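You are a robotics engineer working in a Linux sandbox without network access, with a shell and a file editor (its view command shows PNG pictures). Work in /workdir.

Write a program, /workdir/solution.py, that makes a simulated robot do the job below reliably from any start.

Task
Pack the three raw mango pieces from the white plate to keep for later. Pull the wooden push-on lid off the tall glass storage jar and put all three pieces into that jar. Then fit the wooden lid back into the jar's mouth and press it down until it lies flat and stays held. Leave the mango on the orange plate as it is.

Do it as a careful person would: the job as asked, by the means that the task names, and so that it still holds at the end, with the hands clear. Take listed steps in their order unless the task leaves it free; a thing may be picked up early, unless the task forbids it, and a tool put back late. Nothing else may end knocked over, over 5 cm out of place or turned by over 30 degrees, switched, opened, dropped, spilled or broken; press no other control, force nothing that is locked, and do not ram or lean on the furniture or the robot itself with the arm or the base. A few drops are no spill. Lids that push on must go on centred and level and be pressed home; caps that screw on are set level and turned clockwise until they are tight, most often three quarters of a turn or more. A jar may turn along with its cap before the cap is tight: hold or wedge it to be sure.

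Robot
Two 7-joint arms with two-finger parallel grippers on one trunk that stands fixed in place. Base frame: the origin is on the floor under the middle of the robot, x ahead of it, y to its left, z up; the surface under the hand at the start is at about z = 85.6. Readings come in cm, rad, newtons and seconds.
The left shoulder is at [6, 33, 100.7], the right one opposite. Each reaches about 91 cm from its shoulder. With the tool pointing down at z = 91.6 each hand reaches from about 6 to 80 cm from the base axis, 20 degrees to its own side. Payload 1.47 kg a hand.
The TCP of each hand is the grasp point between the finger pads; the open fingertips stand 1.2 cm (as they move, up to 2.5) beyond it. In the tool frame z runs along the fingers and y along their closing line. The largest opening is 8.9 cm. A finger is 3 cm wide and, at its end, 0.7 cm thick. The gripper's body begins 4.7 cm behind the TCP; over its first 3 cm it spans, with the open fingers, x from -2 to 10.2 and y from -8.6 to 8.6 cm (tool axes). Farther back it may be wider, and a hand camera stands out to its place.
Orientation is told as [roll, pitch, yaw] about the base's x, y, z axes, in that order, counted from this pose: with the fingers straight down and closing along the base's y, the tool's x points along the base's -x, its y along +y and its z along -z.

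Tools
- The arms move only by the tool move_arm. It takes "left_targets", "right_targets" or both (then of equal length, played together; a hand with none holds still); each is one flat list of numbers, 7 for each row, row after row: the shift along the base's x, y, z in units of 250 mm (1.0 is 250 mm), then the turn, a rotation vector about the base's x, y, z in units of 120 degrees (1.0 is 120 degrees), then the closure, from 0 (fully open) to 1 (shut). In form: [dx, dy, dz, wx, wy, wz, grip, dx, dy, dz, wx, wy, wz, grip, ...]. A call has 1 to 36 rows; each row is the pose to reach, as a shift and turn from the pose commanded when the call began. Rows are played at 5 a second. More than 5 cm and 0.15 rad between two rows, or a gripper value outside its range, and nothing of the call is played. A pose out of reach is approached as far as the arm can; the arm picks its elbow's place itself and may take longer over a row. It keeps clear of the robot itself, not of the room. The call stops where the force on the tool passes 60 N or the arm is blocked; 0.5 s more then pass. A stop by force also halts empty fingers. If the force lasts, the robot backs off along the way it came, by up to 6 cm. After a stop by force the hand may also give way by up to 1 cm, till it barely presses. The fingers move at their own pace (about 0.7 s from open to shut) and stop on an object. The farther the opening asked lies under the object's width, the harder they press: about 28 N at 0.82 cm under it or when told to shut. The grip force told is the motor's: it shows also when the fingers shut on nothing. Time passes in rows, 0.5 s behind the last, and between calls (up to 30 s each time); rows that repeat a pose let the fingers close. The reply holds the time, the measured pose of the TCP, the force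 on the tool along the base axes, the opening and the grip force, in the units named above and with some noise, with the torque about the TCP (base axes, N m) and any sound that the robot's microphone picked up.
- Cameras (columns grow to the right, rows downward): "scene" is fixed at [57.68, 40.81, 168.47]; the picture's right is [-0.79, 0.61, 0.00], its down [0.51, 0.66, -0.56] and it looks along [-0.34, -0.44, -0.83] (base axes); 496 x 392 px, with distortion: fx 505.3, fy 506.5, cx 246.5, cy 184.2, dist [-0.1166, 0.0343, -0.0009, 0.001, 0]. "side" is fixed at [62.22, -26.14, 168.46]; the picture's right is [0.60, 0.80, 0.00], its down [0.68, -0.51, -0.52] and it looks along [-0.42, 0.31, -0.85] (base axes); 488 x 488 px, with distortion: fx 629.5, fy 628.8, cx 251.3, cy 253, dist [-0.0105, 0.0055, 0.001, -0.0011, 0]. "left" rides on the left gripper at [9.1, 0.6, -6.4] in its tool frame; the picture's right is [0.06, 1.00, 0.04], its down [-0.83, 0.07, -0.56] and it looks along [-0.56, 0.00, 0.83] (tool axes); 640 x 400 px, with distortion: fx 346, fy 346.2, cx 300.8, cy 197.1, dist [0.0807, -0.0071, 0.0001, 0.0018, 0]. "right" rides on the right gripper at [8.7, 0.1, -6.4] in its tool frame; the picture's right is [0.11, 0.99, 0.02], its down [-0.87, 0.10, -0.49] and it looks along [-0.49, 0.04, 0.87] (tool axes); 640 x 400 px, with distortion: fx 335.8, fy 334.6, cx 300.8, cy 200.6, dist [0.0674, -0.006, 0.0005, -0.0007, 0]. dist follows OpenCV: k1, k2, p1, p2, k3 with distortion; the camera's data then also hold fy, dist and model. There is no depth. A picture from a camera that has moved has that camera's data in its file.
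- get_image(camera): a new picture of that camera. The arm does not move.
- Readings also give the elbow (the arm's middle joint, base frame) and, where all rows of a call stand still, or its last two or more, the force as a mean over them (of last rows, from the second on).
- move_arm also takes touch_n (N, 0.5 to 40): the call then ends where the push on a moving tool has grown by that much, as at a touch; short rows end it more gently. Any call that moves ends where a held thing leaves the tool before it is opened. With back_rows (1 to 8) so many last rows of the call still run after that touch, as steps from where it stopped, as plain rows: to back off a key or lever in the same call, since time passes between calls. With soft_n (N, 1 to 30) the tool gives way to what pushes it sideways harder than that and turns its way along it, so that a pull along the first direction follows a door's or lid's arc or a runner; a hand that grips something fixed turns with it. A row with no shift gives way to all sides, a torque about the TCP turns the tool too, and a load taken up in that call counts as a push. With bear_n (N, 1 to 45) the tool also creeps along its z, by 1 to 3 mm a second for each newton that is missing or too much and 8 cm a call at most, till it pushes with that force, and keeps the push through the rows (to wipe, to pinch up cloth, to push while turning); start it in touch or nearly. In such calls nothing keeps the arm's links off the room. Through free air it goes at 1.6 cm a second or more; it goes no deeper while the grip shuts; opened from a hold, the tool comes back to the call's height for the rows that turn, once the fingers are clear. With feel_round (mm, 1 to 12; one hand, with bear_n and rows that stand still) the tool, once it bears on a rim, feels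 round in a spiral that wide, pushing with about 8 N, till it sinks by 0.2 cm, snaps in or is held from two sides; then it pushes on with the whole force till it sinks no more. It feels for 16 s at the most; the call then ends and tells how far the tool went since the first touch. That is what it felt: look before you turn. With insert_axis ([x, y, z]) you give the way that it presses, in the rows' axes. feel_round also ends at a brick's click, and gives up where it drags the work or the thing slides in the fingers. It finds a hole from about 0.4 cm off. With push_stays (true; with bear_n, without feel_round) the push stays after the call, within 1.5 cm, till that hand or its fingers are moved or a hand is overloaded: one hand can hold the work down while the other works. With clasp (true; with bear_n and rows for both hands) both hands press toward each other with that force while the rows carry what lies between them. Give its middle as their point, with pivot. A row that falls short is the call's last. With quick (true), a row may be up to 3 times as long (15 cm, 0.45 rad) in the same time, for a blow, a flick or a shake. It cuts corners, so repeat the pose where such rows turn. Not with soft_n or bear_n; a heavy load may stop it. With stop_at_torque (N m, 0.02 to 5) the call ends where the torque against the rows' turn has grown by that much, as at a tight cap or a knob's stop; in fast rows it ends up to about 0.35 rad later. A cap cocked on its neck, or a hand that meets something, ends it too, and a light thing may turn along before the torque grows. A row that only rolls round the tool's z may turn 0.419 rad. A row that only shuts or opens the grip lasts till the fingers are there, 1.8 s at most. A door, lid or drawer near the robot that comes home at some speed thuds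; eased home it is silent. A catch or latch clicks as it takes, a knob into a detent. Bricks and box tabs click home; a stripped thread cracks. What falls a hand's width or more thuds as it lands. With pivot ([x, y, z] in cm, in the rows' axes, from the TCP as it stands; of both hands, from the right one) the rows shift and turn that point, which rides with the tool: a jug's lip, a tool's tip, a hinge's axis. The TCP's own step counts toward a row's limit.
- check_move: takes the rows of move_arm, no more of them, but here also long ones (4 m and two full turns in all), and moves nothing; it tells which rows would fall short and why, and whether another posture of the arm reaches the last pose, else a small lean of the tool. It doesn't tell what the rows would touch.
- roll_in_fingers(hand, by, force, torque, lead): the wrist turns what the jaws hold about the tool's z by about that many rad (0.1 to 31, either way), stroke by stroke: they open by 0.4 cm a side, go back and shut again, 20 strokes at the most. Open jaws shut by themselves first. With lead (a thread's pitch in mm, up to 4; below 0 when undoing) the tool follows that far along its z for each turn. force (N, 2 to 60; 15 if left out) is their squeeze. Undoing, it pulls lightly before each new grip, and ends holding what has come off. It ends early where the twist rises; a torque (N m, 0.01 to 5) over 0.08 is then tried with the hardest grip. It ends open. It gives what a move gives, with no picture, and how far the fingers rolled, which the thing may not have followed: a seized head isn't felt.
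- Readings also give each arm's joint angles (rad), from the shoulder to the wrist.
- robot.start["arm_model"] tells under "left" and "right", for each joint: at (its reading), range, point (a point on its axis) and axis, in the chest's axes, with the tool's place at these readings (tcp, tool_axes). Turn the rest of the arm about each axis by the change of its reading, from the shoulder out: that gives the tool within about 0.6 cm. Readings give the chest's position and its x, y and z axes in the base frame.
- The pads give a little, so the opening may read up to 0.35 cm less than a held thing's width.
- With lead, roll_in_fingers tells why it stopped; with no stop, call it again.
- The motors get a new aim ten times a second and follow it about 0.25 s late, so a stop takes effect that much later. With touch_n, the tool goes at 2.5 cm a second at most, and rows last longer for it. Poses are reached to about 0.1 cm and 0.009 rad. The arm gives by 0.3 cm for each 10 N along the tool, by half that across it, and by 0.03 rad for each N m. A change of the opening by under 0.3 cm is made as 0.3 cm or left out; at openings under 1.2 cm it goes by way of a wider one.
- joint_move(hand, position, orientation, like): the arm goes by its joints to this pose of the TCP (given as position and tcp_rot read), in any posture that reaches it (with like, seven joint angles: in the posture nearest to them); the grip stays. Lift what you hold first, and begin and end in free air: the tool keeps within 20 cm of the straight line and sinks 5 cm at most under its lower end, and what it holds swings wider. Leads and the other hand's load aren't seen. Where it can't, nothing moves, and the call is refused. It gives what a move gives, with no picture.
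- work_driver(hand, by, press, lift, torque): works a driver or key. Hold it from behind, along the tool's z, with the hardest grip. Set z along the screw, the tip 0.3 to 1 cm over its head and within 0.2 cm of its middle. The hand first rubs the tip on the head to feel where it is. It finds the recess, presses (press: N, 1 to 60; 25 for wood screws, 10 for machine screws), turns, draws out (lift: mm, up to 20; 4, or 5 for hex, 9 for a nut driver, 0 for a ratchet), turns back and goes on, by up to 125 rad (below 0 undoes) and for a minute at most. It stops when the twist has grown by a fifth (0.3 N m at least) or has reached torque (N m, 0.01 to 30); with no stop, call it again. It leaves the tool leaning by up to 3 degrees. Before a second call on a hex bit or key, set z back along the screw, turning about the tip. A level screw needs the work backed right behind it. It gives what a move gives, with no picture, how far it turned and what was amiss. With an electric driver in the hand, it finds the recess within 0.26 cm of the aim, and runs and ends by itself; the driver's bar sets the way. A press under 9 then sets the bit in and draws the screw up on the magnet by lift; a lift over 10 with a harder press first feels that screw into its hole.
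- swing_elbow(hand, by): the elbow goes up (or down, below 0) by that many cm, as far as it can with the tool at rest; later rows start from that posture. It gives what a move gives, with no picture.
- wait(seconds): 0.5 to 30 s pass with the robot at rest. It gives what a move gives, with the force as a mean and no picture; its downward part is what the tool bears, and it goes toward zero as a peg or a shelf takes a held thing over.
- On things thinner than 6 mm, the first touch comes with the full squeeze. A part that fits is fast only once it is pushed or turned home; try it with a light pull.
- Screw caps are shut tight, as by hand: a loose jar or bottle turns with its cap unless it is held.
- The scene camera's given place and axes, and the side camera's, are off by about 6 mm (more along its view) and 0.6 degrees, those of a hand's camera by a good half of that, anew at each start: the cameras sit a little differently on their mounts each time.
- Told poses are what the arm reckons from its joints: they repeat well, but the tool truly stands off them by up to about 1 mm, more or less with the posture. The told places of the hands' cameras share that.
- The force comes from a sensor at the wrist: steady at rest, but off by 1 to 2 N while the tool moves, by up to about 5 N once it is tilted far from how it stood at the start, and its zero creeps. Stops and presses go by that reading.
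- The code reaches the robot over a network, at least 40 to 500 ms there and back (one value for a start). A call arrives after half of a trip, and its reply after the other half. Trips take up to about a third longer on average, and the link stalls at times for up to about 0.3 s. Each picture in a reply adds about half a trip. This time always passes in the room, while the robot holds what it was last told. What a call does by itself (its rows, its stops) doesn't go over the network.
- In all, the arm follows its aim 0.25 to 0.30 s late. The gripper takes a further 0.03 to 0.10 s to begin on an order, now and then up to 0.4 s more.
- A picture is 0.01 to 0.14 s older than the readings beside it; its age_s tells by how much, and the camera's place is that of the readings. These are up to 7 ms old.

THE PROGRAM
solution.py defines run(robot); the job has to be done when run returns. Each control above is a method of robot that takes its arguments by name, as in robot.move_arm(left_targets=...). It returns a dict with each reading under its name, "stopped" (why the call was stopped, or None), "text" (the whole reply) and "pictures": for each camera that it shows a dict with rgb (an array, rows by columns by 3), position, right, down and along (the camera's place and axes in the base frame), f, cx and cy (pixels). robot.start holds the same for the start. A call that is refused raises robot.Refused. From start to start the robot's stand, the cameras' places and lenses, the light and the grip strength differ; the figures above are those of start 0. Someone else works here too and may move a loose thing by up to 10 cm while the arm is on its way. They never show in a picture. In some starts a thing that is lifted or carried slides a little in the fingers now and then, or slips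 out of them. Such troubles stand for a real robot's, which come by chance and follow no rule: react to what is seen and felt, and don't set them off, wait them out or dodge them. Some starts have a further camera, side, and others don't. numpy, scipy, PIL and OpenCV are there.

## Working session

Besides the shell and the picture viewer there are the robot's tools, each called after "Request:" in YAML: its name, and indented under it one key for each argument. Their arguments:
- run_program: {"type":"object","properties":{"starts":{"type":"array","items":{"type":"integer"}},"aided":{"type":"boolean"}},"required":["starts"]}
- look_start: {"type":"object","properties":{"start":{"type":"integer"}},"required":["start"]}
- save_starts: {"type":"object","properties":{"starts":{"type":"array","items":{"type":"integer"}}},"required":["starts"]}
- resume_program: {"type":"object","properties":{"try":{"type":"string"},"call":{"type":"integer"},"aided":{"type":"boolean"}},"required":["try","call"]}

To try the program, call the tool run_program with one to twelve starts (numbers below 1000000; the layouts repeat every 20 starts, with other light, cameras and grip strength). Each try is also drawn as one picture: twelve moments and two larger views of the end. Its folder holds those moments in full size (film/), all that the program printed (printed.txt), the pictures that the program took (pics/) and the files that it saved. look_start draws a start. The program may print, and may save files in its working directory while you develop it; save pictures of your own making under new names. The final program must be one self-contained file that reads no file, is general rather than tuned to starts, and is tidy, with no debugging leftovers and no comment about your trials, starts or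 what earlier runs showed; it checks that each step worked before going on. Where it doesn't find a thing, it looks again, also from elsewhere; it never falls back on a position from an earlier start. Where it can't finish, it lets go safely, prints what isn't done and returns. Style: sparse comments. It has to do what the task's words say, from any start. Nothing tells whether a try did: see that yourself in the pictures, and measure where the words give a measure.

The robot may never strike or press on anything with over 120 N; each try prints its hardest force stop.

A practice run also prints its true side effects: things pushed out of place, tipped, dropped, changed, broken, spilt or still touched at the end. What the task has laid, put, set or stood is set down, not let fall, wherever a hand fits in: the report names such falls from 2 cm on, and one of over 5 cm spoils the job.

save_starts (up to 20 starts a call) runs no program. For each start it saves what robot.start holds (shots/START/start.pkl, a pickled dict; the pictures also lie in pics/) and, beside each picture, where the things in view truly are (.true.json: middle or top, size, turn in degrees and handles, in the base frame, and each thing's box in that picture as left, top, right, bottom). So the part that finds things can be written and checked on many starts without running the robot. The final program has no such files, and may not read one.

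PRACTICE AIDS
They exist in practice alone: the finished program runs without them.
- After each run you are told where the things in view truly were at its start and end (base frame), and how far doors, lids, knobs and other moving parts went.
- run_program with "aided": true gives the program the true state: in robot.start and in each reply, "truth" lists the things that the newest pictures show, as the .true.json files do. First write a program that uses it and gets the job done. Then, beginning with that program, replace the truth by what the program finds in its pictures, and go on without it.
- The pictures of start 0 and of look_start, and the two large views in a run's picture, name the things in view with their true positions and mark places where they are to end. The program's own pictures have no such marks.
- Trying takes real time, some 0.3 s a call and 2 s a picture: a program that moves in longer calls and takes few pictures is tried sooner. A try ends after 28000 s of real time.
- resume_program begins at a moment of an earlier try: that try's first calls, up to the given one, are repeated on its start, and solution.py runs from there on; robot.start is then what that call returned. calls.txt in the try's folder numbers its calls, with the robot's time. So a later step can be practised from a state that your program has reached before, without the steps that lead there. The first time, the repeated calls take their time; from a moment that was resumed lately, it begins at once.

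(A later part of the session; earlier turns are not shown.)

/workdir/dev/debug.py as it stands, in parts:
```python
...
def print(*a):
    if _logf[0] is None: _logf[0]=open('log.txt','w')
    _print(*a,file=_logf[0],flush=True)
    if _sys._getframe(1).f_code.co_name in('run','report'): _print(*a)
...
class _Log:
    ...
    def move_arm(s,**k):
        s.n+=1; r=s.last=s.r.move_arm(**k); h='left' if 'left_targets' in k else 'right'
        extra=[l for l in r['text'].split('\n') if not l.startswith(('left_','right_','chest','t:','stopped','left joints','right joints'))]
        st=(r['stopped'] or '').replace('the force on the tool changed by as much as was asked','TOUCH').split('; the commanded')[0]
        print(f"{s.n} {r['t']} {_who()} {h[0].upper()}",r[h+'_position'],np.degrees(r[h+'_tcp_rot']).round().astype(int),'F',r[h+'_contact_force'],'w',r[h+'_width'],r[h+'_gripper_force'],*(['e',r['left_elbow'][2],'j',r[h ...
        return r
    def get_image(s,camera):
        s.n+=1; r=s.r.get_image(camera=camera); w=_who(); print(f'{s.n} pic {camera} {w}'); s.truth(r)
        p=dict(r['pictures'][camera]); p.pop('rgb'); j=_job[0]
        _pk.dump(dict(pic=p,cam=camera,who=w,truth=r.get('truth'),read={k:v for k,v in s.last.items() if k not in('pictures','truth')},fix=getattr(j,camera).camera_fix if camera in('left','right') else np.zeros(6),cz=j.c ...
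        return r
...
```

```bash
cd /workdir/dev && cat p5_job.py
```

```text
# ---------------------------------------------------------------- the job

class Packing:
    def __init__(self, robot):
        readings = dict(robot.start)
        self.left = Hand(robot, "left", readings)
        self.right = Hand(robot, "right", readings)
        self.jar = None  # middle of the lid's top with the jar shut
        self.first_place = None
        self.radius = LID_RADIUS
        self.counter_z = COUNTER_Z
        self.approach = -70.0  # azimuth in which the left hand points at the jar
        self.plate = None
        self.lid = None  # as last seen; None while it has to be looked for
        self.opened = False
        self.failed_grips = []
        self.packed = 0
        self.shut = False

    @property
    def jar_yaw(self):
        """Turns the right hand's camera away from the left hand."""
        return self.approach - 180

    @property
    def travel_z(self):
        """The right fingertips, and what they hold, clear the open jar."""
        return self.jar[2] + 3.2

    def do(self):
        views = [hand.calibrate_camera() for hand in (self.left, self.right)]
        self.locate_jar(views)
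        self.plate = max((find_plate(view, self.jar, self.counter_z) for view in views), key=lambda p: p[1])[0]
        self.hold_jar()
        self.bring_jar_in_reach()
        self.open_jar()
        self.fill_jar()
        self.close_jar()

    # ------------------------------------------------------------ looking

    def view_of(self, target, distance, turn=0):
        """Aim the right camera at the target and take a picture."""
        hand, yaw = self.right, self.jar_yaw + turn
        lowest = self.counter_z + JAR_HEIGHT + 4
        for angle in range(0, 61, 3):
            lean = angle * outward(target)
            position = target - tool_axes(yaw, lean) @ (hand.lens + distance * hand.gaze)
            position[2] = max(position[2], lowest)
            if reachable(position, angle):
                break
        hand.rise_to(lowest - 3)
        hand.move(position, yaw, lean)
        return hand.look()

    def look_around(self, distance):
        """Views along the way between jar and plate and beyond, each with the spot it shows."""
        along = heading(self.approach)
        for turn in (0, -45, 45):
            for spot in (self.plate, at(self.jar, self.counter_z) + 4 * along, self.plate + 16 * along):
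                yield self.view_of(spot, distance, turn), spot

    def locate_jar(self, views):
        """The storage jar's lid is paler and stands higher than the pickle jar's."""
        spots = [(45, 5), (62, 5), (42, -12), (42, 20), (62, -12)]
        height = self.counter_z + JAR_HEIGHT
        while True:
            found = [(min(lid.top[2] - height, 1) + 6 * lid.share + 6 * paleness, lid.top)
                     for view in views for lid, paleness in lid_candidates(view, self.radius)
                     if -2.2 < lid.top[2] - height < 4]
            if found:
                self.jar = max(found, key=lambda f: f[0])[1]
                return
            if not spots:
                raise Failed("the storage jar was not found")
            self.left.rise_to(self.counter_z + 28)
            self.left.move(at((40, 32), self.left.position[2]))
            views = [self.view_of(at(spots.pop(0), height), 36)]

    def track_lid(self, views, guess, tolerance=1.5):
        """The lid at about the guessed height, even if it has been moved; None if it isn't seen."""
        def guesses():
            yield guess
            for view in views:
                yield from (lid for lid, _ in lid_candidates(view, self.radius))

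        for start in guesses():
            lid = fit_lid(views, start, (14, 6, 3, 3), free_radius=len(views) > 1, free_lean=start.lean.any())
            if lid.share > 0.65 and abs(lid.top[2] - guess.top[2]) < tolerance:
                return lid
        return None

    def survey(self):
        """Look at the white plate, following it if it has been moved."""
        for distance, turn in ((30, 0), (40, 25), (48, -25), (55, 0)):
            view = self.view_of(self.plate if distance < 50 else at(self.jar, self.counter_z), distance, turn)
            plate, score = find_plate(view, self.plate, self.counter_z)
            if score > 0.5:
                moved, self.plate = apart(plate, self.plate), plate
                return self.view_of(plate, 30) if moved > 3 or distance > 30 else view
        raise Failed("the white plate was not found")

    # ------------------------------------------------------------ the jar

    def holds_jar(self):
        return self.left.holds(2 * self.radius - 0.7, FULL_OPEN)

    def choose_approach(self):
        """From the left, with the wrist well clear of its own shoulder."""
        self.approach = next((azimuth for azimuth in range(-65, -95, -2)
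                              if apart(self.jar - 34 * heading(azimuth), SHOULDER["left"]) > 27), -95)

    def beside_jar(self, gap, depth=5.5, **options):
        along = heading(self.approach)
        self.left.raise_elbow()
        return self.left.move(self.jar - gap * along - depth * UP, self.approach + 180, 90 * along, **options)

    def jar_stayed(self, views):
        """Measure the jar anew; False if it is gone or has moved far."""
        lid = self.track_lid(views, Lid(self.jar, self.radius), 2.5)
        if lid is None:
            return False
        if abs(lid.radius - self.radius) > 0.06:
            self.radius = lid.radius
        moved, self.jar = apart(lid.top, self.jar), lid.top
        self.counter_z = lid.top[2] - JAR_HEIGHT * self.radius / LID_RADIUS
        return moved < 2.5

    def hold_jar(self):
        for _ in range(6):
            if self.try_holding_jar():
                self.first_place = self.jar
                return
            self.release_jar()
            self.right.shift(12 * heading(self.approach))
            self.left.rise_to(self.counter_z + 22)
            self.locate_jar([self.view_of(self.jar, 38)])
        raise Failed("the jar could not be held")

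    def try_holding_jar(self):
        left, right = self.left, self.right
        self.choose_approach()
        along = heading(self.approach)
        if left.axes[2, 2] < -0.7:
            left.move(self.jar - 18 * along + 16 * UP, self.approach + 180)
        left.move(self.jar - 11 * along + 9 * UP, self.approach + 180, 90 * along)
        if abs(right.aim[1] - self.jar_yaw) > 60:
            right.move(np.minimum(self.jar + [-4, -22, 14], [50, 0, np.inf]), self.jar_yaw)
        if not self.jar_stayed([self.view_of(self.jar, 25)]):
            return False
        if not all(self.beside_jar(10, depth, step=0.5, touch_n=10) for depth in (-1, 5.5)):
            return False
        if not self.jar_stayed([left.look(), right.look()]) or not self.beside_jar(6, step=0.5, touch_n=6):
            return False
        lid = self.track_lid([right.look()], Lid(self.jar, self.radius))
        if lid is None or apart(lid.top, self.jar) > 0.6 or not self.beside_jar(0.25, step=0.5, touch_n=6):
            return False
        left.set_opening(0)
        return self.holds_jar()

    def release_jar(self):
        left = self.left
        if left.gap < FULL_OPEN:
            left.set_opening(FULL_OPEN)
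        gap = apart(left.position, self.jar)
        if gap < 9 and left.position[2] < self.jar[2] + 4:
            left.shift((gap - 10) * heading(self.approach), step=1.5)

    def slide_jar(self, target):
        """Slide the held jar over the counter."""
        left = self.left
        before = left.position
        left.shift(at(target - self.jar, 0.05), step=0.5, touch_n=8)
        self.jar = self.jar + at(left.position - before, 0)
        if not self.holds_jar():
            raise Failed("the jar slipped from the hand")

    def bring_jar_in_reach(self):
        hover = self.jar[2] + LID_HOVER
        if reachable(at(self.jar, hover)):
            return
        views = [self.right.look(), self.survey()]
        grid, clearance = free_counter(views, self.plate)
        way = np.linalg.norm((grid - self.jar)[..., :2], axis=2)
        usable = reachable(grid + (hover - self.plate[2]) * UP) & (way < 24)
        usable &= np.linalg.norm(grid - self.plate, axis=2) > PLATE_RADIUS + 7
        score = np.where(usable, 4 * np.minimum(clearance, 5.5) - way, -np.inf)
        best = np.unravel_index(score.argmax(), score.shape)
        if not usable[best] or clearance[best] < 3:
            raise Failed("the jar is out of reach and there is no room to draw it closer")
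        self.slide_jar(grid[best])

    def make_room_at(self, target):
        """Draw the jar back if it stands too close for a grip at the target."""
        along = heading(self.approach)
        back = next(way for way in np.arange(0, 30, 0.5) if apart(self.jar - way * along, target) > 12)
        if back > 0:
            self.slide_jar(self.jar - back * along)

    def clear_of_left_hand(self, target):
        offset = target - self.jar
        return offset @ heading(self.approach) > -1 or abs(offset @ heading(self.approach + 90)) > 18

    # ------------------------------------------------------------ the lid

    def holds_lid(self):
        return self.right.holds(2 * self.radius - 0.8, FULL_OPEN)

    def on_jar(self, lid):
        return np.linalg.norm(lid.top - self.jar) < 4.5

    def search_lid(self):
        """A stray lid lies low down or on the storage jar, perhaps aslant; three views must agree."""
        def plausible(lid):
            return lid.share > 0.65 and (0.5 < lid.top[2] - self.counter_z < 6.5 or self.on_jar(lid))

        for view, _ in self.look_around(36):
            for lid, _ in lid_candidates(view, self.radius, may_lean=True):
                if not plausible(lid):
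                    continue
                views = [view] + [self.view_of(lid.top, 25, turn) for turn in (45, -45)]
                lid = fit_lid(views, Lid(lid.top, self.radius), (24, 14, 6, 3), free_lean=True)
                if plausible(lid):
                    return lid if np.linalg.norm(lid.lean) > 4 else lid._replace(lean=UPRIGHT)
        raise Failed("the lid was not found")

    def over_lid(self, height, yaw, nudge=0, **options):
        """Bring the TCP to that height on the lid's axis."""
        lean = self.lid.lean
        place = self.lid.top + height * swing(lean)[:, 2] + nudge
        return self.right.move(place, yaw, lean if lean.any() else least_lean(place), **options)

    def hover_over_lid(self, yaw):
        """Centre the open hand over the lid, following it if it has moved. False if the way is barred."""
        hand = self.right
        hand.set_opening(FULL_OPEN, wait=False)
        for _ in range(5):
            self.lid = self.lid or self.search_lid()
            if not self.on_jar(self.lid):
                if not self.clear_of_left_hand(self.lid.top):
                    raise Failed("the lid lies under the left arm")
                self.make_room_at(self.lid.top)
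            if apart(hand.position, self.lid.top) > 2 or abs(hand.aim[1] - yaw) > 5:
                hand.rise_to(self.travel_z)
                self.over_lid(max(LID_HOVER, self.travel_z + 2 - self.lid.top[2]), yaw)
            if not self.over_lid(LID_HOVER, yaw, step=0.5, touch_n=5):
                return False
            guess, self.lid = self.lid, self.track_lid([hand.look()], self.lid)
            if self.lid and np.linalg.norm(self.lid.top - guess.top) < 0.8:
                return True
        raise Failed("the lid could not be located")

    def grip_lid(self):
        hand = self.right
        turns, nudge = [0, -55, 55, 100], np.zeros(3)
        for _ in range(8):
            yaw = self.jar_yaw + turns[0]
            if self.hover_over_lid(yaw) and self.over_lid(1.9, yaw, nudge, step=0.5, touch_n=4):
                # On the jar, the fingertips must end above the glass.
                self.over_lid(-0.3 if self.on_jar(self.lid) else -0.65, yaw, nudge, step=0.3, touch_n=4)
                if hand.position[2] < self.lid.top[2] + 0.45:
                    hand.set_opening(0)
                    if self.holds_lid():
                        return
                    hand.set_opening(FULL_OPEN)
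                elif np.linalg.norm(nudge) < 0.2:
                    # A fingertip has landed on the lid; the torque tells which.
                    across = hand.axes[:, 1]
                    nudge = nudge + 0.15 * across * np.sign(np.cross(UP, hand.read("moment")) @ across)
                    continue
            turns, nudge = turns[1:] + turns[:1], np.zeros(3)
        raise Failed("the lid could not be gripped")

    def lid_in_hand(self):
        """Where the held lid's top is, from the TCP; it may have slid toward the fingertips."""
        hand = self.right
        view = hand.look()
        fits = [fit_lid([view], Lid(hand.position + height * UP, self.radius), (16, 8, 4, 3)) for height in (0.4, -0.8)]
        lid = max(fits, key=lambda fit: fit.share)
        return lid.top - hand.position if lid.share > 0.5 else 0.4 * UP

    def carry_lid_over(self, target):
        """Grip the lid, draw it straight up and take it over the target. False if that fails."""
        hand = self.right
        self.grip_lid()
        if not self.opened:
            self.jar = at(hand.position + self.lid_in_hand(), self.lid.top[2])
        grip = hand.position
        hand.shift(3.5 * UP, step=0.5, touch_n=40)
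        if hand.force[2] < -10:
            hand.move(grip, step=0.3, touch_n=40)
            hand.set_opening(FULL_OPEN)
        if not self.holds_lid():
            return False
        self.opened, self.lid = True, None
        hand.rise_to(self.travel_z)
        hand.reach(at(target, self.travel_z), self.jar_yaw)
        return self.holds_lid()

    def parking_spot(self):
        """Bare counter beside the plate, with room for the hand."""
        views = [self.survey()]
        for side in (-90, -130, -50):
            views.append(self.view_of(self.plate + 17 * heading(side), 34))
            grid, clearance = free_counter(views, self.plate)
            from_jar = (grid - self.jar)[..., :2]
            usable = reachable(grid + 9 * UP) & (from_jar @ heading(self.approach)[:2] > 14) & (clearance > 6)
            usable &= np.linalg.norm((grid - SHOULDER["right"])[..., :2], axis=2) > 24
            if usable.any():
                score = np.where(usable, 12 * np.minimum(clearance, 8) - np.linalg.norm(from_jar, axis=2), -np.inf)
                return grid[np.unravel_index(score.argmax(), score.shape)]
        raise Failed("there is no room to lay the lid down")

    def lay_lid_down(self, spot):
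        hand = self.right
        hand.reach(spot + (LID_HEIGHT + 6) * UP, self.jar_yaw)
        hand.reach(spot + (LID_HEIGHT - 1.5) * UP, self.jar_yaw, step=0.4, touch_n=3)
        if self.holds_lid():
            self.lid = Lid(spot + LID_HEIGHT * UP, self.radius)
            hand.set_opening(FULL_OPEN)
        hand.rise_to(self.travel_z)
        return self.lid is not None

    def open_jar(self):
        spot = self.parking_spot()
        self.lid = Lid(self.jar, self.radius)
        for _ in range(6):
            if self.carry_lid_over(spot) and self.lay_lid_down(spot):
                return
        raise Failed("the lid could not be taken off and laid aside")

    def set_lid_in_mouth(self):
        """Lower the held lid into the jar, allowing for how it sits in the fingers."""
        hand = self.right
        seat = self.jar - self.lid_in_hand()
        if not self.holds_lid():
            return False
        hand.move(seat + 1.4 * UP, self.jar_yaw, step=0.4, touch_n=6)
        hand.move(seat - 0.9 * UP, self.jar_yaw, step=0.2, touch_n=10)
        hand.set_opening(FULL_OPEN)
        self.lid = Lid(self.jar, self.radius)
        return self.hover_over_lid(self.jar_yaw) and np.linalg.norm(self.lid.top - self.jar) < 1.2

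    def press_lid(self):
        """Press on the lid's middle till it snaps in, then see whether it sits as it first did."""
        hand = self.right
        hand.set_opening(3, wait=False)
        hand.move(self.jar + LID_HOVER * UP, self.jar_yaw)
        for force in (22, 35, 45):
            hand.move(self.jar + 1.5 * UP, self.jar_yaw, step=0.3, touch_n=3)
            hand.press(force)
            if hand.last_sound == "snap":
                break
        self.lid = Lid(self.jar, self.radius)
        if not self.hover_over_lid(self.jar_yaw) or self.lid.lean.any():
            return False
        allowed = 0.35 if hand.last_sound == "snap" else 0.04
        return apart(self.lid.top, self.jar) < 0.7 and self.lid.top[2] - self.jar[2] < allowed

    def close_jar(self):
        for _ in range(6):
            self.shut = self.carry_lid_over(self.jar) and self.set_lid_in_mouth() and self.press_lid()
            if self.shut:
                return
        raise Failed("the lid did not go home")

    # ------------------------------------------------------------ the pieces

    def holds_piece(self):
        return self.right.holds(0.55, 3)

    def pieces_in(self, view, near):
        """The pieces outside the jar, nearest first."""
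        pieces = [piece for piece in find_pieces(view, near, self.counter_z)
                  if apart(piece.middle, self.jar) > self.radius + 0.3 and self.clear_of_left_hand(piece.middle)]
        return sorted(pieces, key=lambda piece: apart(piece.middle, near))

    def loose_pieces(self):
        """The pieces on the white plate or, if some are missing, those that have strayed from it."""
        self.right.set_opening(FULL_OPEN, wait=False)
        view = self.survey()
        pieces = [piece for piece in self.pieces_in(view, self.plate) if apart(piece.middle, self.plate) < PLATE_RADIUS]
        if pieces or self.packed >= PIECE_COUNT:
            return pieces
        return next(filter(None, (self.pieces_in(view, spot) for view, spot in self.look_around(27))), [])

    def fill_jar(self):
        for _ in range(16):
            pieces = self.loose_pieces()
            if not pieces:
                return
            pieces.insert(0, pieces.pop(len(self.failed_grips) % len(pieces)))
            if self.pick_piece(pieces) and self.put_piece_in():
                self.packed += 1
        if self.packed < PIECE_COUNT:
            raise Failed("a mango piece could not be picked up")

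    def pick_piece(self, pieces):
        """Pick up the first of the pieces, after closer looks from above and from the grip's place."""
        hand = self.right
        self.make_room_at(pieces[0].middle)
        slant = np.arcsin(-hand.gaze[0]) - np.radians(16)
        aside = hand.lens[0] - (self.travel_z - self.counter_z - hand.lens[2]) * np.tan(slant)
        hand.reach(at(pieces[0].middle + aside * heading(self.jar_yaw), self.travel_z), self.jar_yaw)
        grip = None
        for _ in range(4):
            seen = self.pieces_in(hand.look(), pieces[0].middle)
            moved = apart(seen[0].middle, pieces[0].middle) if seen else np.inf
            if grip and moved < 0.6:
                self.grip_piece(grip)
            if grip and not 0.6 <= moved < 2.5:
                break
            if moved < 2.5:
                pieces = seen
            # Near the jar, the hand's camera has to point away from it.
            yaws = range(-330, -145 if apart(pieces[0].middle, self.jar) < 22 else 20, 5)
            grip = plan_grip(pieces[0], pieces[1:], self.plate, yaws, self.failed_grips)
            hand.set_opening(grip.opening, wait=False)
            hand.rise_to(self.travel_z - 1)
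            hand.reach(at(grip.place, self.travel_z - 1), grip.yaw)
            if not hand.reach(at(grip.place, self.counter_z + 7), grip.yaw, step=0.5, touch_n=5):
                break
        if not self.holds_piece():
            self.failed_grips.append(grip)
        hand.rise_to(self.travel_z - 1)
        return self.holds_piece()

    def grip_piece(self, grip):
        """Feel for the ground beside the piece and pinch it there."""
        hand = self.right
        tip = tip_length(hand.opening)
        if hand.reach(grip.place + (tip + 1.6) * UP, grip.yaw, step=0.4, touch_n=2.5):
            hand.reach(at(grip.place, self.counter_z + tip - 0.6), grip.yaw, step=0.13, touch_n=2.5)
        landed_on_top = hand.position[2] - tip > grip.place[2] + 0.75
        hand.shift(0.22 * UP)
        if not landed_on_top:
            hand.pinch(grip.width)
            if not self.holds_piece():
                hand.set_opening(grip.opening)
        hand.shift(2 * UP, step=0.7)

    def put_piece_in(self):
        """Let the piece go as deep in the jar as the hand fits. False if it is lost on the way."""
        hand = self.right
        gate = at(self.jar + 10 * unit(at(hand.position - self.jar, 0)), self.travel_z)
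        rim = self.jar - LID_DISC * UP
        for waypoint in (gate, at(self.jar, self.travel_z)):
            hand.reach(waypoint, self.jar_yaw)
            if not self.holds_piece():
                return False
        if not hand.move(rim - 3 * UP, self.jar_yaw, step=0.4, touch_n=3):
            hand.shift(0.4 * UP)
        if hand.position[2] > rim[2] + 1.5:
            raise Failed("the fingers did not go into the jar")
        hand.set_opening(max(hand.opening, 1) + 0.45)
        hand.move(rim + 1.5 * UP, self.jar_yaw, step=2)
        hand.set_opening(3.2)
        hand.rise_to(self.travel_z + 1)
        return True

    # ------------------------------------------------------------ the end

    def withdraw_right(self):
        """Set down whatever the hand still holds, and take it clear."""
        hand = self.right
        if hand.holds(0.5, FULL_OPEN):
            hand.move(at(hand.position, self.counter_z), step=0.4, touch_n=3)
            hand.set_opening(hand.opening + 0.6)
        if self.jar is not None:
            hand.rise_to(self.travel_z + 1)
            if apart(hand.position, self.jar) < 12:
                hand.shift(16 * heading(self.approach - 40) + 3 * UP)

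    def withdraw_left(self):
        """Leave the jar where it stood, and take the hand clear."""
        if self.holds_jar() and apart(self.jar, self.first_place) > 1.5:
            self.slide_jar(self.first_place)
        if self.jar is not None:
            self.release_jar()
            self.left.rise_to(self.counter_z + 22)

    def not_done(self):
        steps = [(self.opened, "taking the lid off"),
                 (self.packed >= PIECE_COUNT, f"packing the mango ({self.packed} of {PIECE_COUNT} pieces put in)"),
                 (self.shut, "pressing the lid home")]
        return [step for done, step in steps if not done]


def run(robot):
    job = Packing(robot)
    for stage in (job.do, job.withdraw_right, job.withdraw_left):
        try:
            stage()
        except (Failed, robot.Refused) as reason:
            print(f"Stopped: {reason}.")
    missing = job.not_done()
    print(f"Not done: {'; '.join(missing)}." if missing else "The mango is packed and the lid is home.")
```

```bash
cd /workdir/dev && cat lg.sh lgs.sh gf.py debug.py; ls /workdir /workdir/tries 2>/dev/null | tail -30
```

```text
#!/bin/bash
sed 's/<[a-z_]*//; s/, / /g; s/stopped in row [0-9]* (\(right\|left\) hand)://; s/  */ /g' /workdir/runs/$1/log.txt | awk -v a=$2 -v b=$3 '/^[0-9]/{n=$1} n>=a&&n<=b' | cut -c1-190
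#!/bin/bash
# short log: drops closing steps
/workdir/dev/lg.sh "$@" | sed 's/ e [0-9.]* / /; s/raw mango piece/P/' | grep -v "view_of\|find_plate" | awk '{k=$3 $5 $6 $7} /grip_piece/&&k==p{held=$0;next} {if(held){print held; held=""} print; p=k}' | cut -c1-130
import glob,re,sys
for f in sorted(glob.glob(f'/workdir/runs/{sys.argv[1]}*/log.txt')):
    seq=[];out=[]
    for l in open(f):
        m=re.search(r' w ([\d.]+) ([\d.]+)',l)
        if ('grip_piece' in l or 'pick_piece' in l or 'put_piece' in l) and m and 'pic ' not in l: seq.append((float(m.group(1)),float(m.group(2))))
        if '-> put_piece' in l or '-> pick_piece False' in l:
            s=[x for x in seq if x[1]>0.9]
            if s: out.append(f'{s[0][0]}/{s[0][1]}>{min(x[0] for x in s)}/{max(x[1] for x in s)}')
            seq=[]
    if out: print(f.split('/')[-2],'  '.join(out))


# ---- development logging
import pickle as _pk, sys as _sys
np.set_printoptions(suppress=True, precision=2, linewidth=200, legacy='1.25')
_print=print; _logf=[None]
def print(*a):
    if _logf[0] is None: _logf[0]=open('log.txt','w')
    _print(*a,file=_logf[0],flush=True)
    if _sys._getframe(1).f_code.co_name in('run','report'): _print(*a)
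def _fmt(x):
    if isinstance(x,(float,np.floating)): return f'{x:.2f}'
    if isinstance(x,(tuple,list)): return '('+' '.join(_fmt(i) for i in x)+')'
    return 'view' if isinstance(x,View) else str(x)
def _who():
    f=_sys._getframe(2); n=[]
    while f:
        if isinstance(f.f_locals.get('self'),Packing) and f.f_code.co_name!='do': n.append(f.f_code.co_name)
        f=f.f_back
    return '<'.join(n[:2])
class _Log:
    def __init__(s,r): s.r=r; s.start=r.start; s.Refused=r.Refused; s.n=0; s.last=r.start; s.known={}
    def __getattr__(s,n):
        def f(**k):
            s.n+=1; r=getattr(s.r,n)(**k); print(f'{s.n} {r["t"]} {n} {k}',r['left_position'],r['left_elbow'],r['left_joint angles'],r['stopped'] or ''); return r
        return f
    def truth(s,r):
        T=r.get('truth') or []
        jar=[t for t in s.start.get('truth',[]) if t['name']=='glass storage jar']
        for t in T:
            if t['name'] in('glass storage jar','lid','side plate') or t['name']=='raw mango piece' and jar and (t['centre'][1]<jar[0]['centre'][1]-4 or t['centre'][0]<jar[0]['centre'][0]+5):
                k=s.known.setdefault(t['name'],[])
                if not any(np.linalg.norm(np.subtract(t['centre'],c))<.25 for c in (k if 'mango' in t['name'] else k[-1:])):
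                    k.append(t['centre']); print('      TRUE',t['name'],t['centre'],'top',t['foot_top_z'][1],'yaw',t['yaw'],'tilt',t['tilt'])
    def move_arm(s,**k):
        s.n+=1; r=s.last=s.r.move_arm(**k); h='left' if 'left_targets' in k else 'right'
        extra=[l for l in r['text'].split('\n') if not l.startswith(('left_','right_','chest','t:','stopped','left joints','right joints'))]
        st=(r['stopped'] or '').replace('the force on the tool changed by as much as was asked','TOUCH').split('; the commanded')[0]
        print(f"{s.n} {r['t']} {_who()} {h[0].upper()}",r[h+'_position'],np.degrees(r[h+'_tcp_rot']).round().astype(int),'F',r[h+'_contact_force'],'w',r[h+'_width'],r[h+'_gripper_force'],*(['e',r['left_elbow'][2],'j',r[h+'_joint angles']] if h=='left' else ['e',r['right_elbow'][2]]),st,*extra)
        return r
    def get_image(s,camera):
        s.n+=1; r=s.r.get_image(camera=camera); w=_who(); print(f'{s.n} pic {camera} {w}'); s.truth(r)
        p=dict(r['pictures'][camera]); p.pop('rgb'); j=_job[0]
        _pk.dump(dict(pic=p,cam=camera,who=w,truth=r.get('truth'),read={k:v for k,v in s.last.items() if k not in('pictures','truth')},fix=getattr(j,camera).camera_fix if camera in('left','right') else np.zeros(6),cz=j.counter_z,jar=j.jar,plate=j.plate,png=cv2.imencode('.png',np.asarray(r['pictures'][camera]['rgb']))[1]),open(f'c{s.n:03d}.pkl','wb'))
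        return r
def _spy(owner,name):
    f=owner[name] if isinstance(owner,dict) else getattr(owner,name,None)
    if f is None: return
    def g(*a,**k):
        r=f(*a,**k); print('    ->',name,_fmt(r)); return r
    owner.__setitem__(name,g) if isinstance(owner,dict) else setattr(owner,name,g)
for _n in ['calibrate','find_plate','plan_grip']: _spy(globals(),_n)
for _n in ['track_lid','pieces_in','parking_spot','lid_in_hand','search_lid','hover_over_lid','carry_lid_over','set_lid_in_mouth','lay_lid_down','pick_piece','put_piece_in','try_holding_jar','lid_is_home','press_lid','pieces_in_jar']: _spy(Packing,_n)
_job=[None]; _init=Packing.__init__
def _i(self,robot): _job[0]=self; _init(self,robot)
Packing.__init__=_i
_run=run
def run(robot):
    _logf[0]=None; l=_Log(robot); l.truth(robot.start); _run(l)
/workdir:
dev
dev_v1
pics
runs
shots
solution.py
start0
```

```bash
cd /workdir/dev && ./lg.sh 021_start47 46 60; ./lg.sh 021_start28 72 86
```

```text
46 98.4 grip_piece R [37.16 -19.27 89.07] [ 0 0 100] F [-0.2 0.0 0.2] w 2.0 0.1 e 130.12 
47 100.1 grip_piece R [37.16 -19.28 89.07] [ 0 0 100] F [-0.1 0.0 0.1] w 1.6 0.0 e 130.12 
48 101.9 grip_piece R [37.16 -19.27 89.07] [ 0 0 100] F [-0.2 0.0 0.3] w 1.52 0.1 e 130.12 
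49 103.9 grip_piece R [37.16 -19.27 89.07] [ 0 0 100] F [-0.2 0.0 0.3] w 1.41 0.1 e 130.12 
50 105.5 grip_piece R [37.16 -19.27 89.07] [ 0 0 100] F [0.0 0.1 0.1] w 1.25 0.0 e 130.12 
51 107.4 grip_piece R [37.16 -19.27 89.07] [ 0 0 100] F [-0.1 -0.1 0.2] w 1.12 0.0 e 130.12 
52 109.5 grip_piece R [37.16 -19.27 89.07] [ 0 0 100] F [-0.3 -0.1 0.2] w 1.04 0.8 e 130.12 
53 111.2 grip_piece R [37.16 -19.27 89.07] [ 0 0 100] F [-0.1 0.1 0.2] w 0.99 27.8 e 130.12 
54 112.1 grip_piece R [37.15 -19.27 89.59] [ 0 0 100] F [-0.2 -0.3 0.0] w 1.04 4.8 e 130.01 the held thing left the tool
55 113.6 grip_piece R [37.16 -19.26 91.09] [ 0 0 100] F [-0.1 -0.1 0.0] w 1.04 5.4 e 129.9 
56 115.1 pick_piece R [37.13 -19.31 100.97] [ 0 0 100] F [-0.1 0.0 0.2] w 1.04 5.4 e 129.1 
 -> pick_piece True
57 116.5 put_piece_in R [38.14 -10.69 101.93] [ 0 0 101] F [-0.2 0.1 0.5] w 1.04 5.2 e 130.18 
58 118.1 put_piece_in R [39.36 -0.73 101.95] [ 0 0 101] F [-0.1 -0.2 -0.1] w 1.04 5.9 e 130.19 
59 123.0 put_piece_in R [39.37 -0.82 94.2] [ 0 0 101] F [-0.2 -0.2 0.2] w 1.04 6.0 e 130.02 
60 124.5 put_piece_in R [39.38 -0.82 94.21] [ 0 0 101] F [0.0 -0.1 0.3] w 1.47 0.0 e 130.02 
72 155.7 grip_piece R [35.35 -25.07 88.35] [ 0 0 70] F [-0.2 0.1 0.1] w 2.62 0.0 e 128.41 
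73 157.3 grip_piece R [35.35 -25.07 88.34] [ 0 0 70] F [-0.1 -0.1 0.1] w 2.24 0.0 e 128.41 
74 158.9 grip_piece R [35.35 -25.07 88.34] [ 0 0 70] F [-0.3 0.0 0.2] w 1.82 0.0 e 128.41 
75 160.5 grip_piece R [35.35 -25.07 88.34] [ 0 0 70] F [-0.2 -0.1 0.1] w 1.57 0.1 e 128.41 
76 162.2 grip_piece R [35.35 -25.07 88.34] [ 0 0 70] F [-0.1 -0.1 0.2] w 1.44 0.1 e 128.41 
77 164.0 grip_piece R [35.35 -25.07 88.34] [ 0 0 70] F [-0.1 0.0 0.1] w 1.25 0.0 e 128.41 
78 166.0 grip_piece R [35.35 -25.07 88.34] [ 0 0 70] F [-0.3 -0.1 0.2] w 1.15 0.6 e 128.41 
79 168.3 grip_piece R [35.35 -25.07 88.34] [ 0 0 70] F [-0.1 0.0 0.1] w 0.99 0.1 e 128.41 the held thing left the tool
80 170.1 grip_piece R [35.35 -25.07 88.34] [ 0 0 70] F [-0.1 0.0 0.3] w 0.9 0.2 e 128.41 
81 172.0 grip_piece R [35.35 -25.07 88.34] [ 0 0 70] F [-0.2 0.1 0.3] w 0.83 2.7 e 128.41 
82 173.9 grip_piece R [35.35 -25.07 88.34] [ 0 0 70] F [0.0 -0.1 0.2] w 0.7 14.8 e 128.41 
83 175.5 grip_piece R [35.32 -25.06 90.36] [ 0 0 70] F [-0.1 -0.1 0.1] w 0.7 15.0 e 127.89 
84 177.1 pick_piece R [35.31 -25.07 100.21] [ 0 0 70] F [-0.1 -0.1 0.2] w 0.7 15.0 e 126.7 
 -> pick_piece True
85 179.8 put_piece_in R [36.03 -7.52 101.17] [ 0 0 95] F [-0.1 0.0 0.4] w 0.7 14.6 e 129.3 
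86 181.5 put_piece_in R [36.4 2.53 101.2] [ 0 0 95] F [-0.1 -0.2 0.0] w 0.7 15.1 e 130.09 
```

```bash
cd /workdir/dev && ls ../runs | grep -E "start(28|44|47|46)$"; ls ../runs/021_start28 | grep -v pkl; python3 gf.py 01 | cut -c1-150; python3 gf.py 02
```

```text
012_start28
015_start44
016_start44
017_start44
018_start44
019_start44
020_start44
021_start28
021_start44
021_start46
021_start47
calls.txt
film
film.png
log.txt
pics
printed.txt
solution.py
011_start14 1.0/5.1>1.0/5.1  1.16/8.2>1.16/8.3  1.24/1.3>1.21/8.0
011_start15 1.0/3.9>1.0/4.4  1.16/7.6>1.16/7.7  1.2/4.4>1.16/14.2
011_start20 0.88/14.0>0.88/15.1  1.15/4.1>1.08/16.1  1.15/6.8>1.15/7.1
011_start23 1.01/4.4>1.01/15.6  1.15/8.7>1.15/8.9  1.2/8.6>1.2/8.6
012_start21 0.99/4.5>0.99/4.5  1.16/5.5>1.13/12.7  1.19/3.8>1.16/12.0
012_start22 1.01/14.5>1.01/14.5  1.15/10.7>1.15/11.6  1.21/11.7>1.21/12.6
012_start26 0.99/15.0>0.99/15.0  1.17/9.4>1.17/9.9  1.23/1.0>1.23/9.3
012_start27 1.0/5.3>1.0/6.1  1.16/8.4>1.16/8.7  1.32/1.3>1.16/8.0
012_start28 0.8/10.2>0.8/10.2  1.22/2.0>0.96/9.8  1.15/1.3>0.96/6.7
012_start29 1.05/6.2>1.05/6.3  1.16/11.5>1.16/11.7  1.22/1.3>1.19/10.8
012_start30 1.0/3.9>1.0/4.4  1.16/1.8>1.11/9.7  1.19/2.2>1.16/10.1
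012_start31 1.01/14.4>1.01/14.4  1.21/1.0>1.15/10.6  1.21/3.7>1.15/11.0
012_start32 1.06/4.6>0.99/17.0  1.19/8.9>1.19/9.2  1.16/4.0>1.16/15.8
012_start33 1.01/14.3>1.01/14.4  1.19/2.8>1.15/12.5  1.19/10.9>1.19/11.4
012_start34 0.99/4.9>0.99/5.0  1.15/8.1>1.15/8.2  1.2/6.0>1.15/15.9
012_start36 1.0/10.6>1.0/10.8  1.2/1.2>1.16/10.2  1.24/1.8>1.2/10.3
014_start37 1.16/6.9>1.16/6.9  1.08/6.2>1.08/6.2  0.65/2.2>0.65/2.2  1.0/3.1>1.0/3.6  0.92/11.6>0.92/11.6
014_start38 0.99/5.4>0.99/5.4  1.2/7.2>1.2/7.5  1.15/7.1>1.15/7.1
014_start39 1.04/5.8>1.04/6.4  1.2/11.8>1.2/11.8  1.24/8.5>1.24/9.3  0.76/21.3>0.72/21.5
014_start40 1.01/4.5>1.01/12.9  1.16/7.5>1.16/8.3  1.2/7.4>1.2/7.4  1.2/7.2>1.2/7.6
014_start42 1.0/6.9>1.0/7.2  1.15/1.0>1.15/9.9  1.2/11.2>1.2/11.4  1.25/1.5>1.2/13.9
014_start43 1.2/9.5>1.2/9.7  0.56/3.5>0.56/3.5  0.8/1.5>0.8/1.5  1.12/9.9>1.12/9.9  0.99/5.2>0.99/6.1  1.2/2.6>1.16/14.6
015_start37 1.19/3.8>1.16/9.8  1.0/4.4>1.0/4.4  1.19/1.3>1.16/6.8  1.16/2.0>1.16/8.0
015_start39 1.0/15.5>1.0/15.5  1.2/10.2>1.2/10.5  1.24/3.0>1.2/15.0  1.0/5.6>1.0/5.8
015_start44 1.12/4.4>0.97/10.9  1.15/3.4>0.94/9.9  0.83/9.3>0.83/9.8  0.83/6.0>0.83/6.4
015_start45 0.96/4.4>0.96/4.4  1.2/2.3>1.09/8.9  1.17/1.4>1.09/8.3  0.99/4.3>0.99/5.0
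021_start28 0.8/9.7>0.8/10.2  0.83/2.7>0.7/15.1  1.15/3.7>1.15/3.7
021_start44 1.01/1.1>0.97/4.3  1.15/2.8>1.12/2.8  1.15/2.9>1.15/2.9
021_start46 1.05/1.2>1.05/3.7  1.2/1.4>1.2/4.0  1.23/3.1>1.23/4.0
021_start47 0.99/27.8>0.99/27.8  1.15/10.0>1.15/10.5  1.2/5.7>1.2/6.2
```

```bash
cd /workdir && cat > solution.py <<'EOF'
import numpy as np
def run(robot):
    def go(gap,n=2):
        r=robot.move_arm(right_targets=([0]*6+[1-gap/8.9])*n)
        print(gap,r['t'],r['right_width'],r['right_gripper_force'],r['stopped'],r.get('heard'))
        return r
    print(robot.start['t'],robot.start['right_width'])
    go(1.8)
    for g in (1.1,1.0,0.9):
        go(g,1); 
        for _ in range(2):
            r=robot.wait(seconds=0.5); print('  ',r['t'],r['right_width'],r['right_gripper_force'])
        go(1.8)
    print(r['text'])
EOF
```

```text
(no output)
```

Request:
resume_program:
  try: "021_start28"
  call: 77

```text
start 28: the program ran to its end; ended at 184 s after 13 calls; force stops 0; side effects: mango piece broken; store jar is still touched; picture: runs/022_start28/film.png
truly, at the start (base frame, cm): glass storage jar middle [36.6, 2.6, 90.8], turned -85.0 degrees; raw mango piece middle [34.2, -17.6, 86.4], turned -103.0 degrees; raw mango piece middle [35.5, -25.1, 86.2], turned -103.0 degrees; raw mango piece middle [28.9, -22.5, 86.2], turned -103.0 degrees; lid middle [36.6, 2.6, 96.8], turned -85.0 degrees; raw mango piece middle [51.4, 14.5, 86.9], turned 90.0 degrees; raw mango piece middle [52.5, 12.4, 86.9], turned 106.0 degrees; raw mango piece middle [50.5, 13.4, 86.1], turned -75.0 degrees; raw mango piece middle [53.2, 10.4, 86.7], turned -155.0 degrees; raw mango piece middle [50.4, 15.4, 86.2], turned 110.0 degrees; raw mango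 piece middle [51.9, 10.9, 86.1], turned -125.0 degrees; raw mango piece middle [51.6, 13.9, 86.0], turned -71.0 degrees; raw mango piece middle [52.6, 16.0, 86.7], turned -20.0 degrees; raw mango piece middle [51.7, 15.3, 86.0], turned 175.0 degrees; raw mango piece middle [54.0, 14.5, 86.8], turned 3.0 degrees; raw mango piece middle [50.8, 17.5, 86.0], turned 60.0 degrees
truly, at the end (base frame, cm): glass storage jar middle [36.5, 2.6, 90.8], turned -86.0 degrees; raw mango piece middle [37.7, 1.9, 86.0], turned -84.0 degrees; raw mango piece middle [35.4, -25.0, 86.2], turned -106.0 degrees; raw mango piece middle [28.9, -22.4, 86.2], turned -104.0 degrees; side plate middle [33.3, -21.4, 86.1], turned -104.0 degrees; lid middle [35.0, -40.4, 86.3], turned -86.0 degrees; raw mango piece middle [51.9, 10.9, 86.1], turned -125.0 degrees; raw mango piece middle [50.5, 13.4, 86.1], turned -75.0 degrees; pickle jar middle [54.2, -26.4, 90.0], turned -88.0 degrees; raw mango piece middle [53.2, 10.4, 86.7], turned -155.0 degrees; raw mango piece middle [52.5, 12.4, 86.9], turned 106.0 degrees; raw mango piece middle [53.8, 9.4, 85.9], turned 5.0 degrees; raw mango piece middle [54.3, 8.2, 86.2], turned -12.0 degrees; salt dish middle [54.5, -1.8, 85.9], turned -88.0 degrees; raw mango piece middle [51.4, 14.5, 86.9], turned 90.0 degrees; raw mango piece middle [51.6, 13.9, 86.0], turned -71.0 degrees
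164.0 1.25
1.8 165.6 1.76 0.0 None None
1.1 166.9 1.15 0.2 None None
   168.4 1.15 0.6
   169.8 1.15 1.0
1.8 171.4 1.76 0.2 None None
1.0 172.8 1.12 4.0 None None
   174.2 1.12 4.4
   175.7 1.12 4.3
1.8 177.3 1.79 0.0 None None
0.9 179.7 0.93 0.0 stopped in row 1 (right hand): the held thing left the tool; the commanded pose is now the measured one None
   181.1 0.93 0.1
   182.5 0.93 0.1
1.8 184.0 1.79 0.1 None None
t: 182.5
left_position: [36.47, 2.83, 92.67]
left_tcp_rot: [2.915, 1.571, -1.705]
left_contact_force: [0.0, 1.5, 1.1]
left_mean force: [-0.25, 1.62, 1.12]
left_moment: [0.15, 0.06, 0.01]
left_width: 8.29
left_gripper_force: 27.6
left_joint angles: [0.663, 0.089, -0.442, 2.719, 1.88, 1.501, -2.803]
left_elbow: [13.19, 30.31, 129.5]
right_position: [35.37, -25.09, 88.32]
right_tcp_rot: [0.002, -0.001, 1.225]
right_contact_force: [-0.2, -0.1, 0.2]
right_mean force: [-0.17, -0.03, 0.2]
right_moment: [0.02, -0.03, 0.01]
right_width: 0.93
right_gripper_force: 0.1
right_joint angles: [-0.253, -0.522, 0.52, 2.724, 0.325, 0.908, 1.92]
right_elbow: [-3.71, -27.79, 128.42]
chest position: [0.01, 0.0, 100.69]
chest axes: [[1.0, 0.0, 0.0], [0.0, 1.0, 0.0], [0.0, 0.0, 1.0]]
```

```bash
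cd /workdir && cat > solution.py <<'EOF'
import numpy as np
def run(robot):
    def go(gap,n=2):
        r=robot.move_arm(right_targets=([0]*6+[1-gap/8.9])*n)
        print(gap,r['t'],r['right_width'],r['right_gripper_force'],r['stopped'],r.get('heard'))
        return r
    print(robot.start['t'],robot.start['right_width'])
    go(1.8)
    for g in (1.5,1.4,1.3,1.2,1.15,1.1,1.05,1.0):
        go(g,1); 
EOF
cd dev; ./lg.sh 021_start28 44 60
```

```text
44 98.4 grip_piece R [34.0 -17.69 88.28] [ 0 0 75] F [0.0 0.0 0.2] w 2.72 0.1 e 128.41 
45 100.0 grip_piece R [34.0 -17.69 88.28] [ 0 0 75] F [-0.1 0.0 0.1] w 2.3 0.0 e 128.41 
46 101.5 grip_piece R [34.0 -17.69 88.29] [ 0 0 75] F [0.0 0.1 0.0] w 1.92 0.0 e 128.41 
47 103.1 grip_piece R [34.0 -17.69 88.29] [ 0 0 75] F [-0.1 -0.1 -0.1] w 1.6 0.0 e 128.41 
48 104.8 grip_piece R [34.0 -17.69 88.28] [ 0 0 75] F [0.0 0.0 0.0] w 1.54 0.0 e 128.41 
49 106.7 grip_piece R [34.0 -17.69 88.28] [ 0 0 75] F [0.0 0.0 0.0] w 1.31 0.1 e 128.41 
50 108.6 grip_piece R [34.0 -17.69 88.28] [ 0 0 75] F [-0.1 0.1 0.1] w 1.22 0.1 e 128.41 
51 110.6 grip_piece R [34.0 -17.69 88.28] [ 0 0 75] F [-0.1 -0.1 0.0] w 1.12 0.1 e 128.41 
52 112.6 grip_piece R [34.0 -17.69 88.28] [ 0 0 75] F [-0.1 -0.1 -0.1] w 1.02 0.2 e 128.41 
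53 114.5 grip_piece R [34.0 -17.69 88.28] [ 0 0 75] F [-0.1 -0.1 0.0] w 0.8 9.7 e 128.41 
54 116.1 grip_piece R [34.01 -17.68 90.31] [ 0 0 75] F [-0.1 -0.1 0.0] w 0.8 9.6 e 128.01 
55 117.6 pick_piece R [34.03 -17.7 100.21] [ 0 0 75] F [-0.1 -0.1 0.0] w 0.8 9.1 e 126.78 
 -> pick_piece True
56 120.0 put_piece_in R [35.27 -7.33 101.19] [ 0 0 95] F [-0.2 0.0 0.0] w 0.8 10.2 e 129.2 
57 121.6 put_piece_in R [36.41 2.62 101.31] [ 0 0 95] F [-0.4 0.1 0.2] w 0.8 10.0 e 130.09 
58 126.7 put_piece_in R [36.38 2.54 93.42] [ 0 0 95] F [-0.3 0.0 0.2] w 0.8 9.7 e 129.8 
59 128.3 put_piece_in R [36.4 2.52 93.43] [ 0 0 95] F [-0.3 0.0 0.2] w 1.41 0.1 e 129.8 
60 130.1 put_piece_in R [36.37 2.57 97.92] [ 0 0 95] F [0.2 -0.1 -0.1] w 1.41 0.1 e 130.11 
```

Request:
resume_program:
  try: "021_start28"
  call: 77

```text
start 28: the program ran to its end; ended at 176 s after 9 calls; force stops 0; side effects: mango piece broken; store jar is still touched; picture: runs/023_start28/film.png
truly, at the start (base frame, cm): glass storage jar middle [36.6, 2.6, 90.8], turned -85.0 degrees; raw mango piece middle [34.2, -17.6, 86.4], turned -103.0 degrees; raw mango piece middle [35.5, -25.1, 86.2], turned -103.0 degrees; raw mango piece middle [28.9, -22.5, 86.2], turned -103.0 degrees; lid middle [36.6, 2.6, 96.8], turned -85.0 degrees; raw mango piece middle [51.4, 14.5, 86.9], turned 90.0 degrees; raw mango piece middle [52.5, 12.4, 86.9], turned 106.0 degrees; raw mango piece middle [50.5, 13.4, 86.1], turned -75.0 degrees; raw mango piece middle [53.2, 10.4, 86.7], turned -155.0 degrees; raw mango piece middle [50.4, 15.4, 86.2], turned 110.0 degrees; raw mango piece middle [51.9, 10.9, 86.1], turned -125.0 degrees; raw mango piece middle [51.6, 13.9, 86.0], turned -71.0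 degrees; raw mango piece middle [52.6, 16.0, 86.7], turned -20.0 degrees; raw mango piece middle [51.7, 15.3, 86.0], turned 175.0 degrees; raw mango piece middle [54.0, 14.5, 86.8], turned 3.0 degrees; raw mango piece middle [50.8, 17.5, 86.0], turned 60.0 degrees
truly, at the end (base frame, cm): glass storage jar middle [36.5, 2.6, 90.8], turned -86.0 degrees; raw mango piece middle [37.7, 1.9, 86.0], turned -84.0 degrees; raw mango piece middle [35.4, -25.0, 86.2], turned -107.0 degrees; raw mango piece middle [28.9, -22.4, 86.2], turned -104.0 degrees; side plate middle [33.3, -21.4, 86.1], turned -104.0 degrees; lid middle [35.0, -40.4, 86.3], turned -86.0 degrees; raw mango piece middle [51.9, 10.9, 86.1], turned -125.0 degrees; raw mango piece middle [50.5, 13.4, 86.1], turned -75.0 degrees; pickle jar middle [54.2, -26.4, 90.0], turned -88.0 degrees; raw mango piece middle [53.2, 10.4, 86.7], turned -155.0 degrees; raw mango piece middle [52.5, 12.4, 86.9], turned 106.0 degrees; raw mango piece middle [53.8, 9.4, 85.9], turned 5.0 degrees; raw mango piece middle [54.3, 8.2, 86.2], turned -12.0 degrees; salt dish middle [54.5, -1.8, 85.9], turned -88.0 degrees; raw mango piece middle [51.4, 14.5, 86.9], turned 90.0 degrees; raw mango piece middle [51.6, 13.9, 86.0], turned -71.0 degrees
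164.0 1.25
1.8 165.6 1.76 0.0 None None
1.5 166.8 1.44 0.2 None None
1.4 167.9 1.44 0.0 None None
1.3 169.1 1.44 0.1 None None
1.2 170.2 1.15 0.0 None None
1.15 171.4 1.15 0.6 None None
1.1 172.6 1.15 1.0 None None
1.05 174.2 1.02 0.1 stopped in row 1 (right hand): the held thing left the tool; the commanded pose is now the measured one None
1.0 175.4 1.02 0.0 None None
```

```bash
cd /workdir && cat > solution.py <<'EOF'
import numpy as np
def run(robot):
    def go(gap,n=2):
        r=robot.move_arm(right_targets=([0]*6+[1-gap/8.9])*n)
        print(gap,r['t'],r['right_width'],r['right_gripper_force'],r['stopped'],r.get('heard'))
        return r
    print(robot.start['t'],robot.start['right_width'])
    go(1.8)
    r=robot.get_image(camera='right')
    for t in r['truth']:
        if 'mango' in t['name']: print(t)
EOF
```

```text
(no output)
```

Request:
resume_program:
  try: "021_start28"
  call: 77
  aided: true

```text
start 28: the program ran to its end; ended at 166 s after 2 calls; force stops 0; side effects: store jar is still touched; picture: runs/024_start28/film.png
truly, at the start (base frame, cm): glass storage jar middle [36.6, 2.6, 90.8], turned -85.0 degrees; raw mango piece middle [34.2, -17.6, 86.4], turned -103.0 degrees; raw mango piece middle [35.5, -25.1, 86.2], turned -103.0 degrees; raw mango piece middle [28.9, -22.5, 86.2], turned -103.0 degrees; lid middle [36.6, 2.6, 96.8], turned -85.0 degrees; raw mango piece middle [51.4, 14.5, 86.9], turned 90.0 degrees; raw mango piece middle [52.5, 12.4, 86.9], turned 106.0 degrees; raw mango piece middle [50.5, 13.4, 86.1], turned -75.0 degrees; raw mango piece middle [53.2, 10.4, 86.7], turned -155.0 degrees; raw mango piece middle [50.4, 15.4, 86.2], turned 110.0 degrees; raw mango piece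 middle [51.9, 10.9, 86.1], turned -125.0 degrees; raw mango piece middle [51.6, 13.9, 86.0], turned -71.0 degrees; raw mango piece middle [52.6, 16.0, 86.7], turned -20.0 degrees; raw mango piece middle [51.7, 15.3, 86.0], turned 175.0 degrees; raw mango piece middle [54.0, 14.5, 86.8], turned 3.0 degrees; raw mango piece middle [50.8, 17.5, 86.0], turned 60.0 degrees
truly, at the end (base frame, cm): glass storage jar middle [36.5, 2.6, 90.8], turned -86.0 degrees; raw mango piece middle [37.7, 1.9, 86.0], turned -84.0 degrees; raw mango piece middle [35.4, -25.0, 86.2], turned -106.0 degrees; raw mango piece middle [28.9, -22.4, 86.2], turned -104.0 degrees; side plate middle [33.3, -21.4, 86.1], turned -104.0 degrees; lid middle [35.0, -40.4, 86.3], turned -86.0 degrees; raw mango piece middle [51.9, 10.9, 86.1], turned -125.0 degrees; raw mango piece middle [50.5, 13.4, 86.1], turned -75.0 degrees; pickle jar middle [54.2, -26.4, 90.0], turned -88.0 degrees; raw mango piece middle [53.2, 10.4, 86.7], turned -155.0 degrees; raw mango piece middle [52.5, 12.4, 86.9], turned 106.0 degrees; raw mango piece middle [53.8, 9.4, 85.9], turned 5.0 degrees; raw mango piece middle [54.3, 8.2, 86.2], turned -12.0 degrees; salt dish middle [54.5, -1.8, 85.9], turned -88.0 degrees; raw mango piece middle [51.4, 14.5, 86.9], turned 90.0 degrees; raw mango piece middle [51.6, 13.9, 86.0], turned -71.0 degrees
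164.0 1.25
1.8 165.6 1.76 0.0 None None
{'name': 'raw mango piece', 'centre': [37.7, 1.9, 86.0], 'size': [2.1, 1.0, 1.4], 'yaw': -84.0, 'tilt': 90, 'foot_top_z': [85.4, 86.5]}
{'name': 'raw mango piece', 'centre': [35.4, -25.0, 86.2], 'size': [2.1, 1.2, 1.1], 'yaw': -106.0, 'tilt': 0, 'foot_top_z': [85.7, 86.8]}
{'name': 'raw mango piece', 'centre': [28.9, -22.4, 86.2], 'size': [1.6, 1.2, 1.1], 'yaw': -104.0, 'tilt': 0, 'foot_top_z': [85.7, 86.8]}
{'name': 'raw mango piece', 'centre': [51.9, 10.9, 86.1], 'size': [2.0, 1.3, 1.1], 'yaw': -125.0, 'tilt': 9, 'foot_top_z': [85.4, 86.8]}
{'name': 'raw mango piece', 'centre': [50.5, 13.4, 86.1], 'size': [1.5, 1.1, 1.3], 'yaw': -75.0, 'tilt': 5, 'foot_top_z': [85.4, 86.8]}
{'name': 'raw mango piece', 'centre': [53.2, 10.4, 86.7], 'size': [1.4, 1.1, 1.3], 'yaw': -155.0, 'tilt': 56, 'foot_top_z': [85.7, 87.7]}
{'name': 'raw mango piece', 'centre': [52.5, 12.4, 86.9], 'size': [1.5, 1.0, 1.1], 'yaw': 106.0, 'tilt': 74, 'foot_top_z': [86.2, 87.5]}
{'name': 'raw mango piece', 'centre': [53.8, 9.4, 85.9], 'size': [1.7, 1.0, 1.0], 'yaw': 5.0, 'tilt': 0, 'foot_top_z': [85.4, 86.4]}
{'name': 'raw mango piece', 'centre': [54.3, 8.2, 86.2], 'size': [2.1, 1.3, 1.2], 'yaw': -12.0, 'tilt': 63, 'foot_top_z': [85.3, 87.1]}
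{'name': 'raw mango piece', 'centre': [51.4, 14.5, 86.9], 'size': [1.2, 1.1, 0.9], 'yaw': 90.0, 'tilt': 21, 'foot_top_z': [86.2, 87.6]}
{'name': 'raw mango piece', 'centre': [51.6, 13.9, 86.0], 'size': [1.6, 1.1, 1.1], 'yaw': -71.0, 'tilt': 0, 'foot_top_z': [85.4, 86.5]}
```

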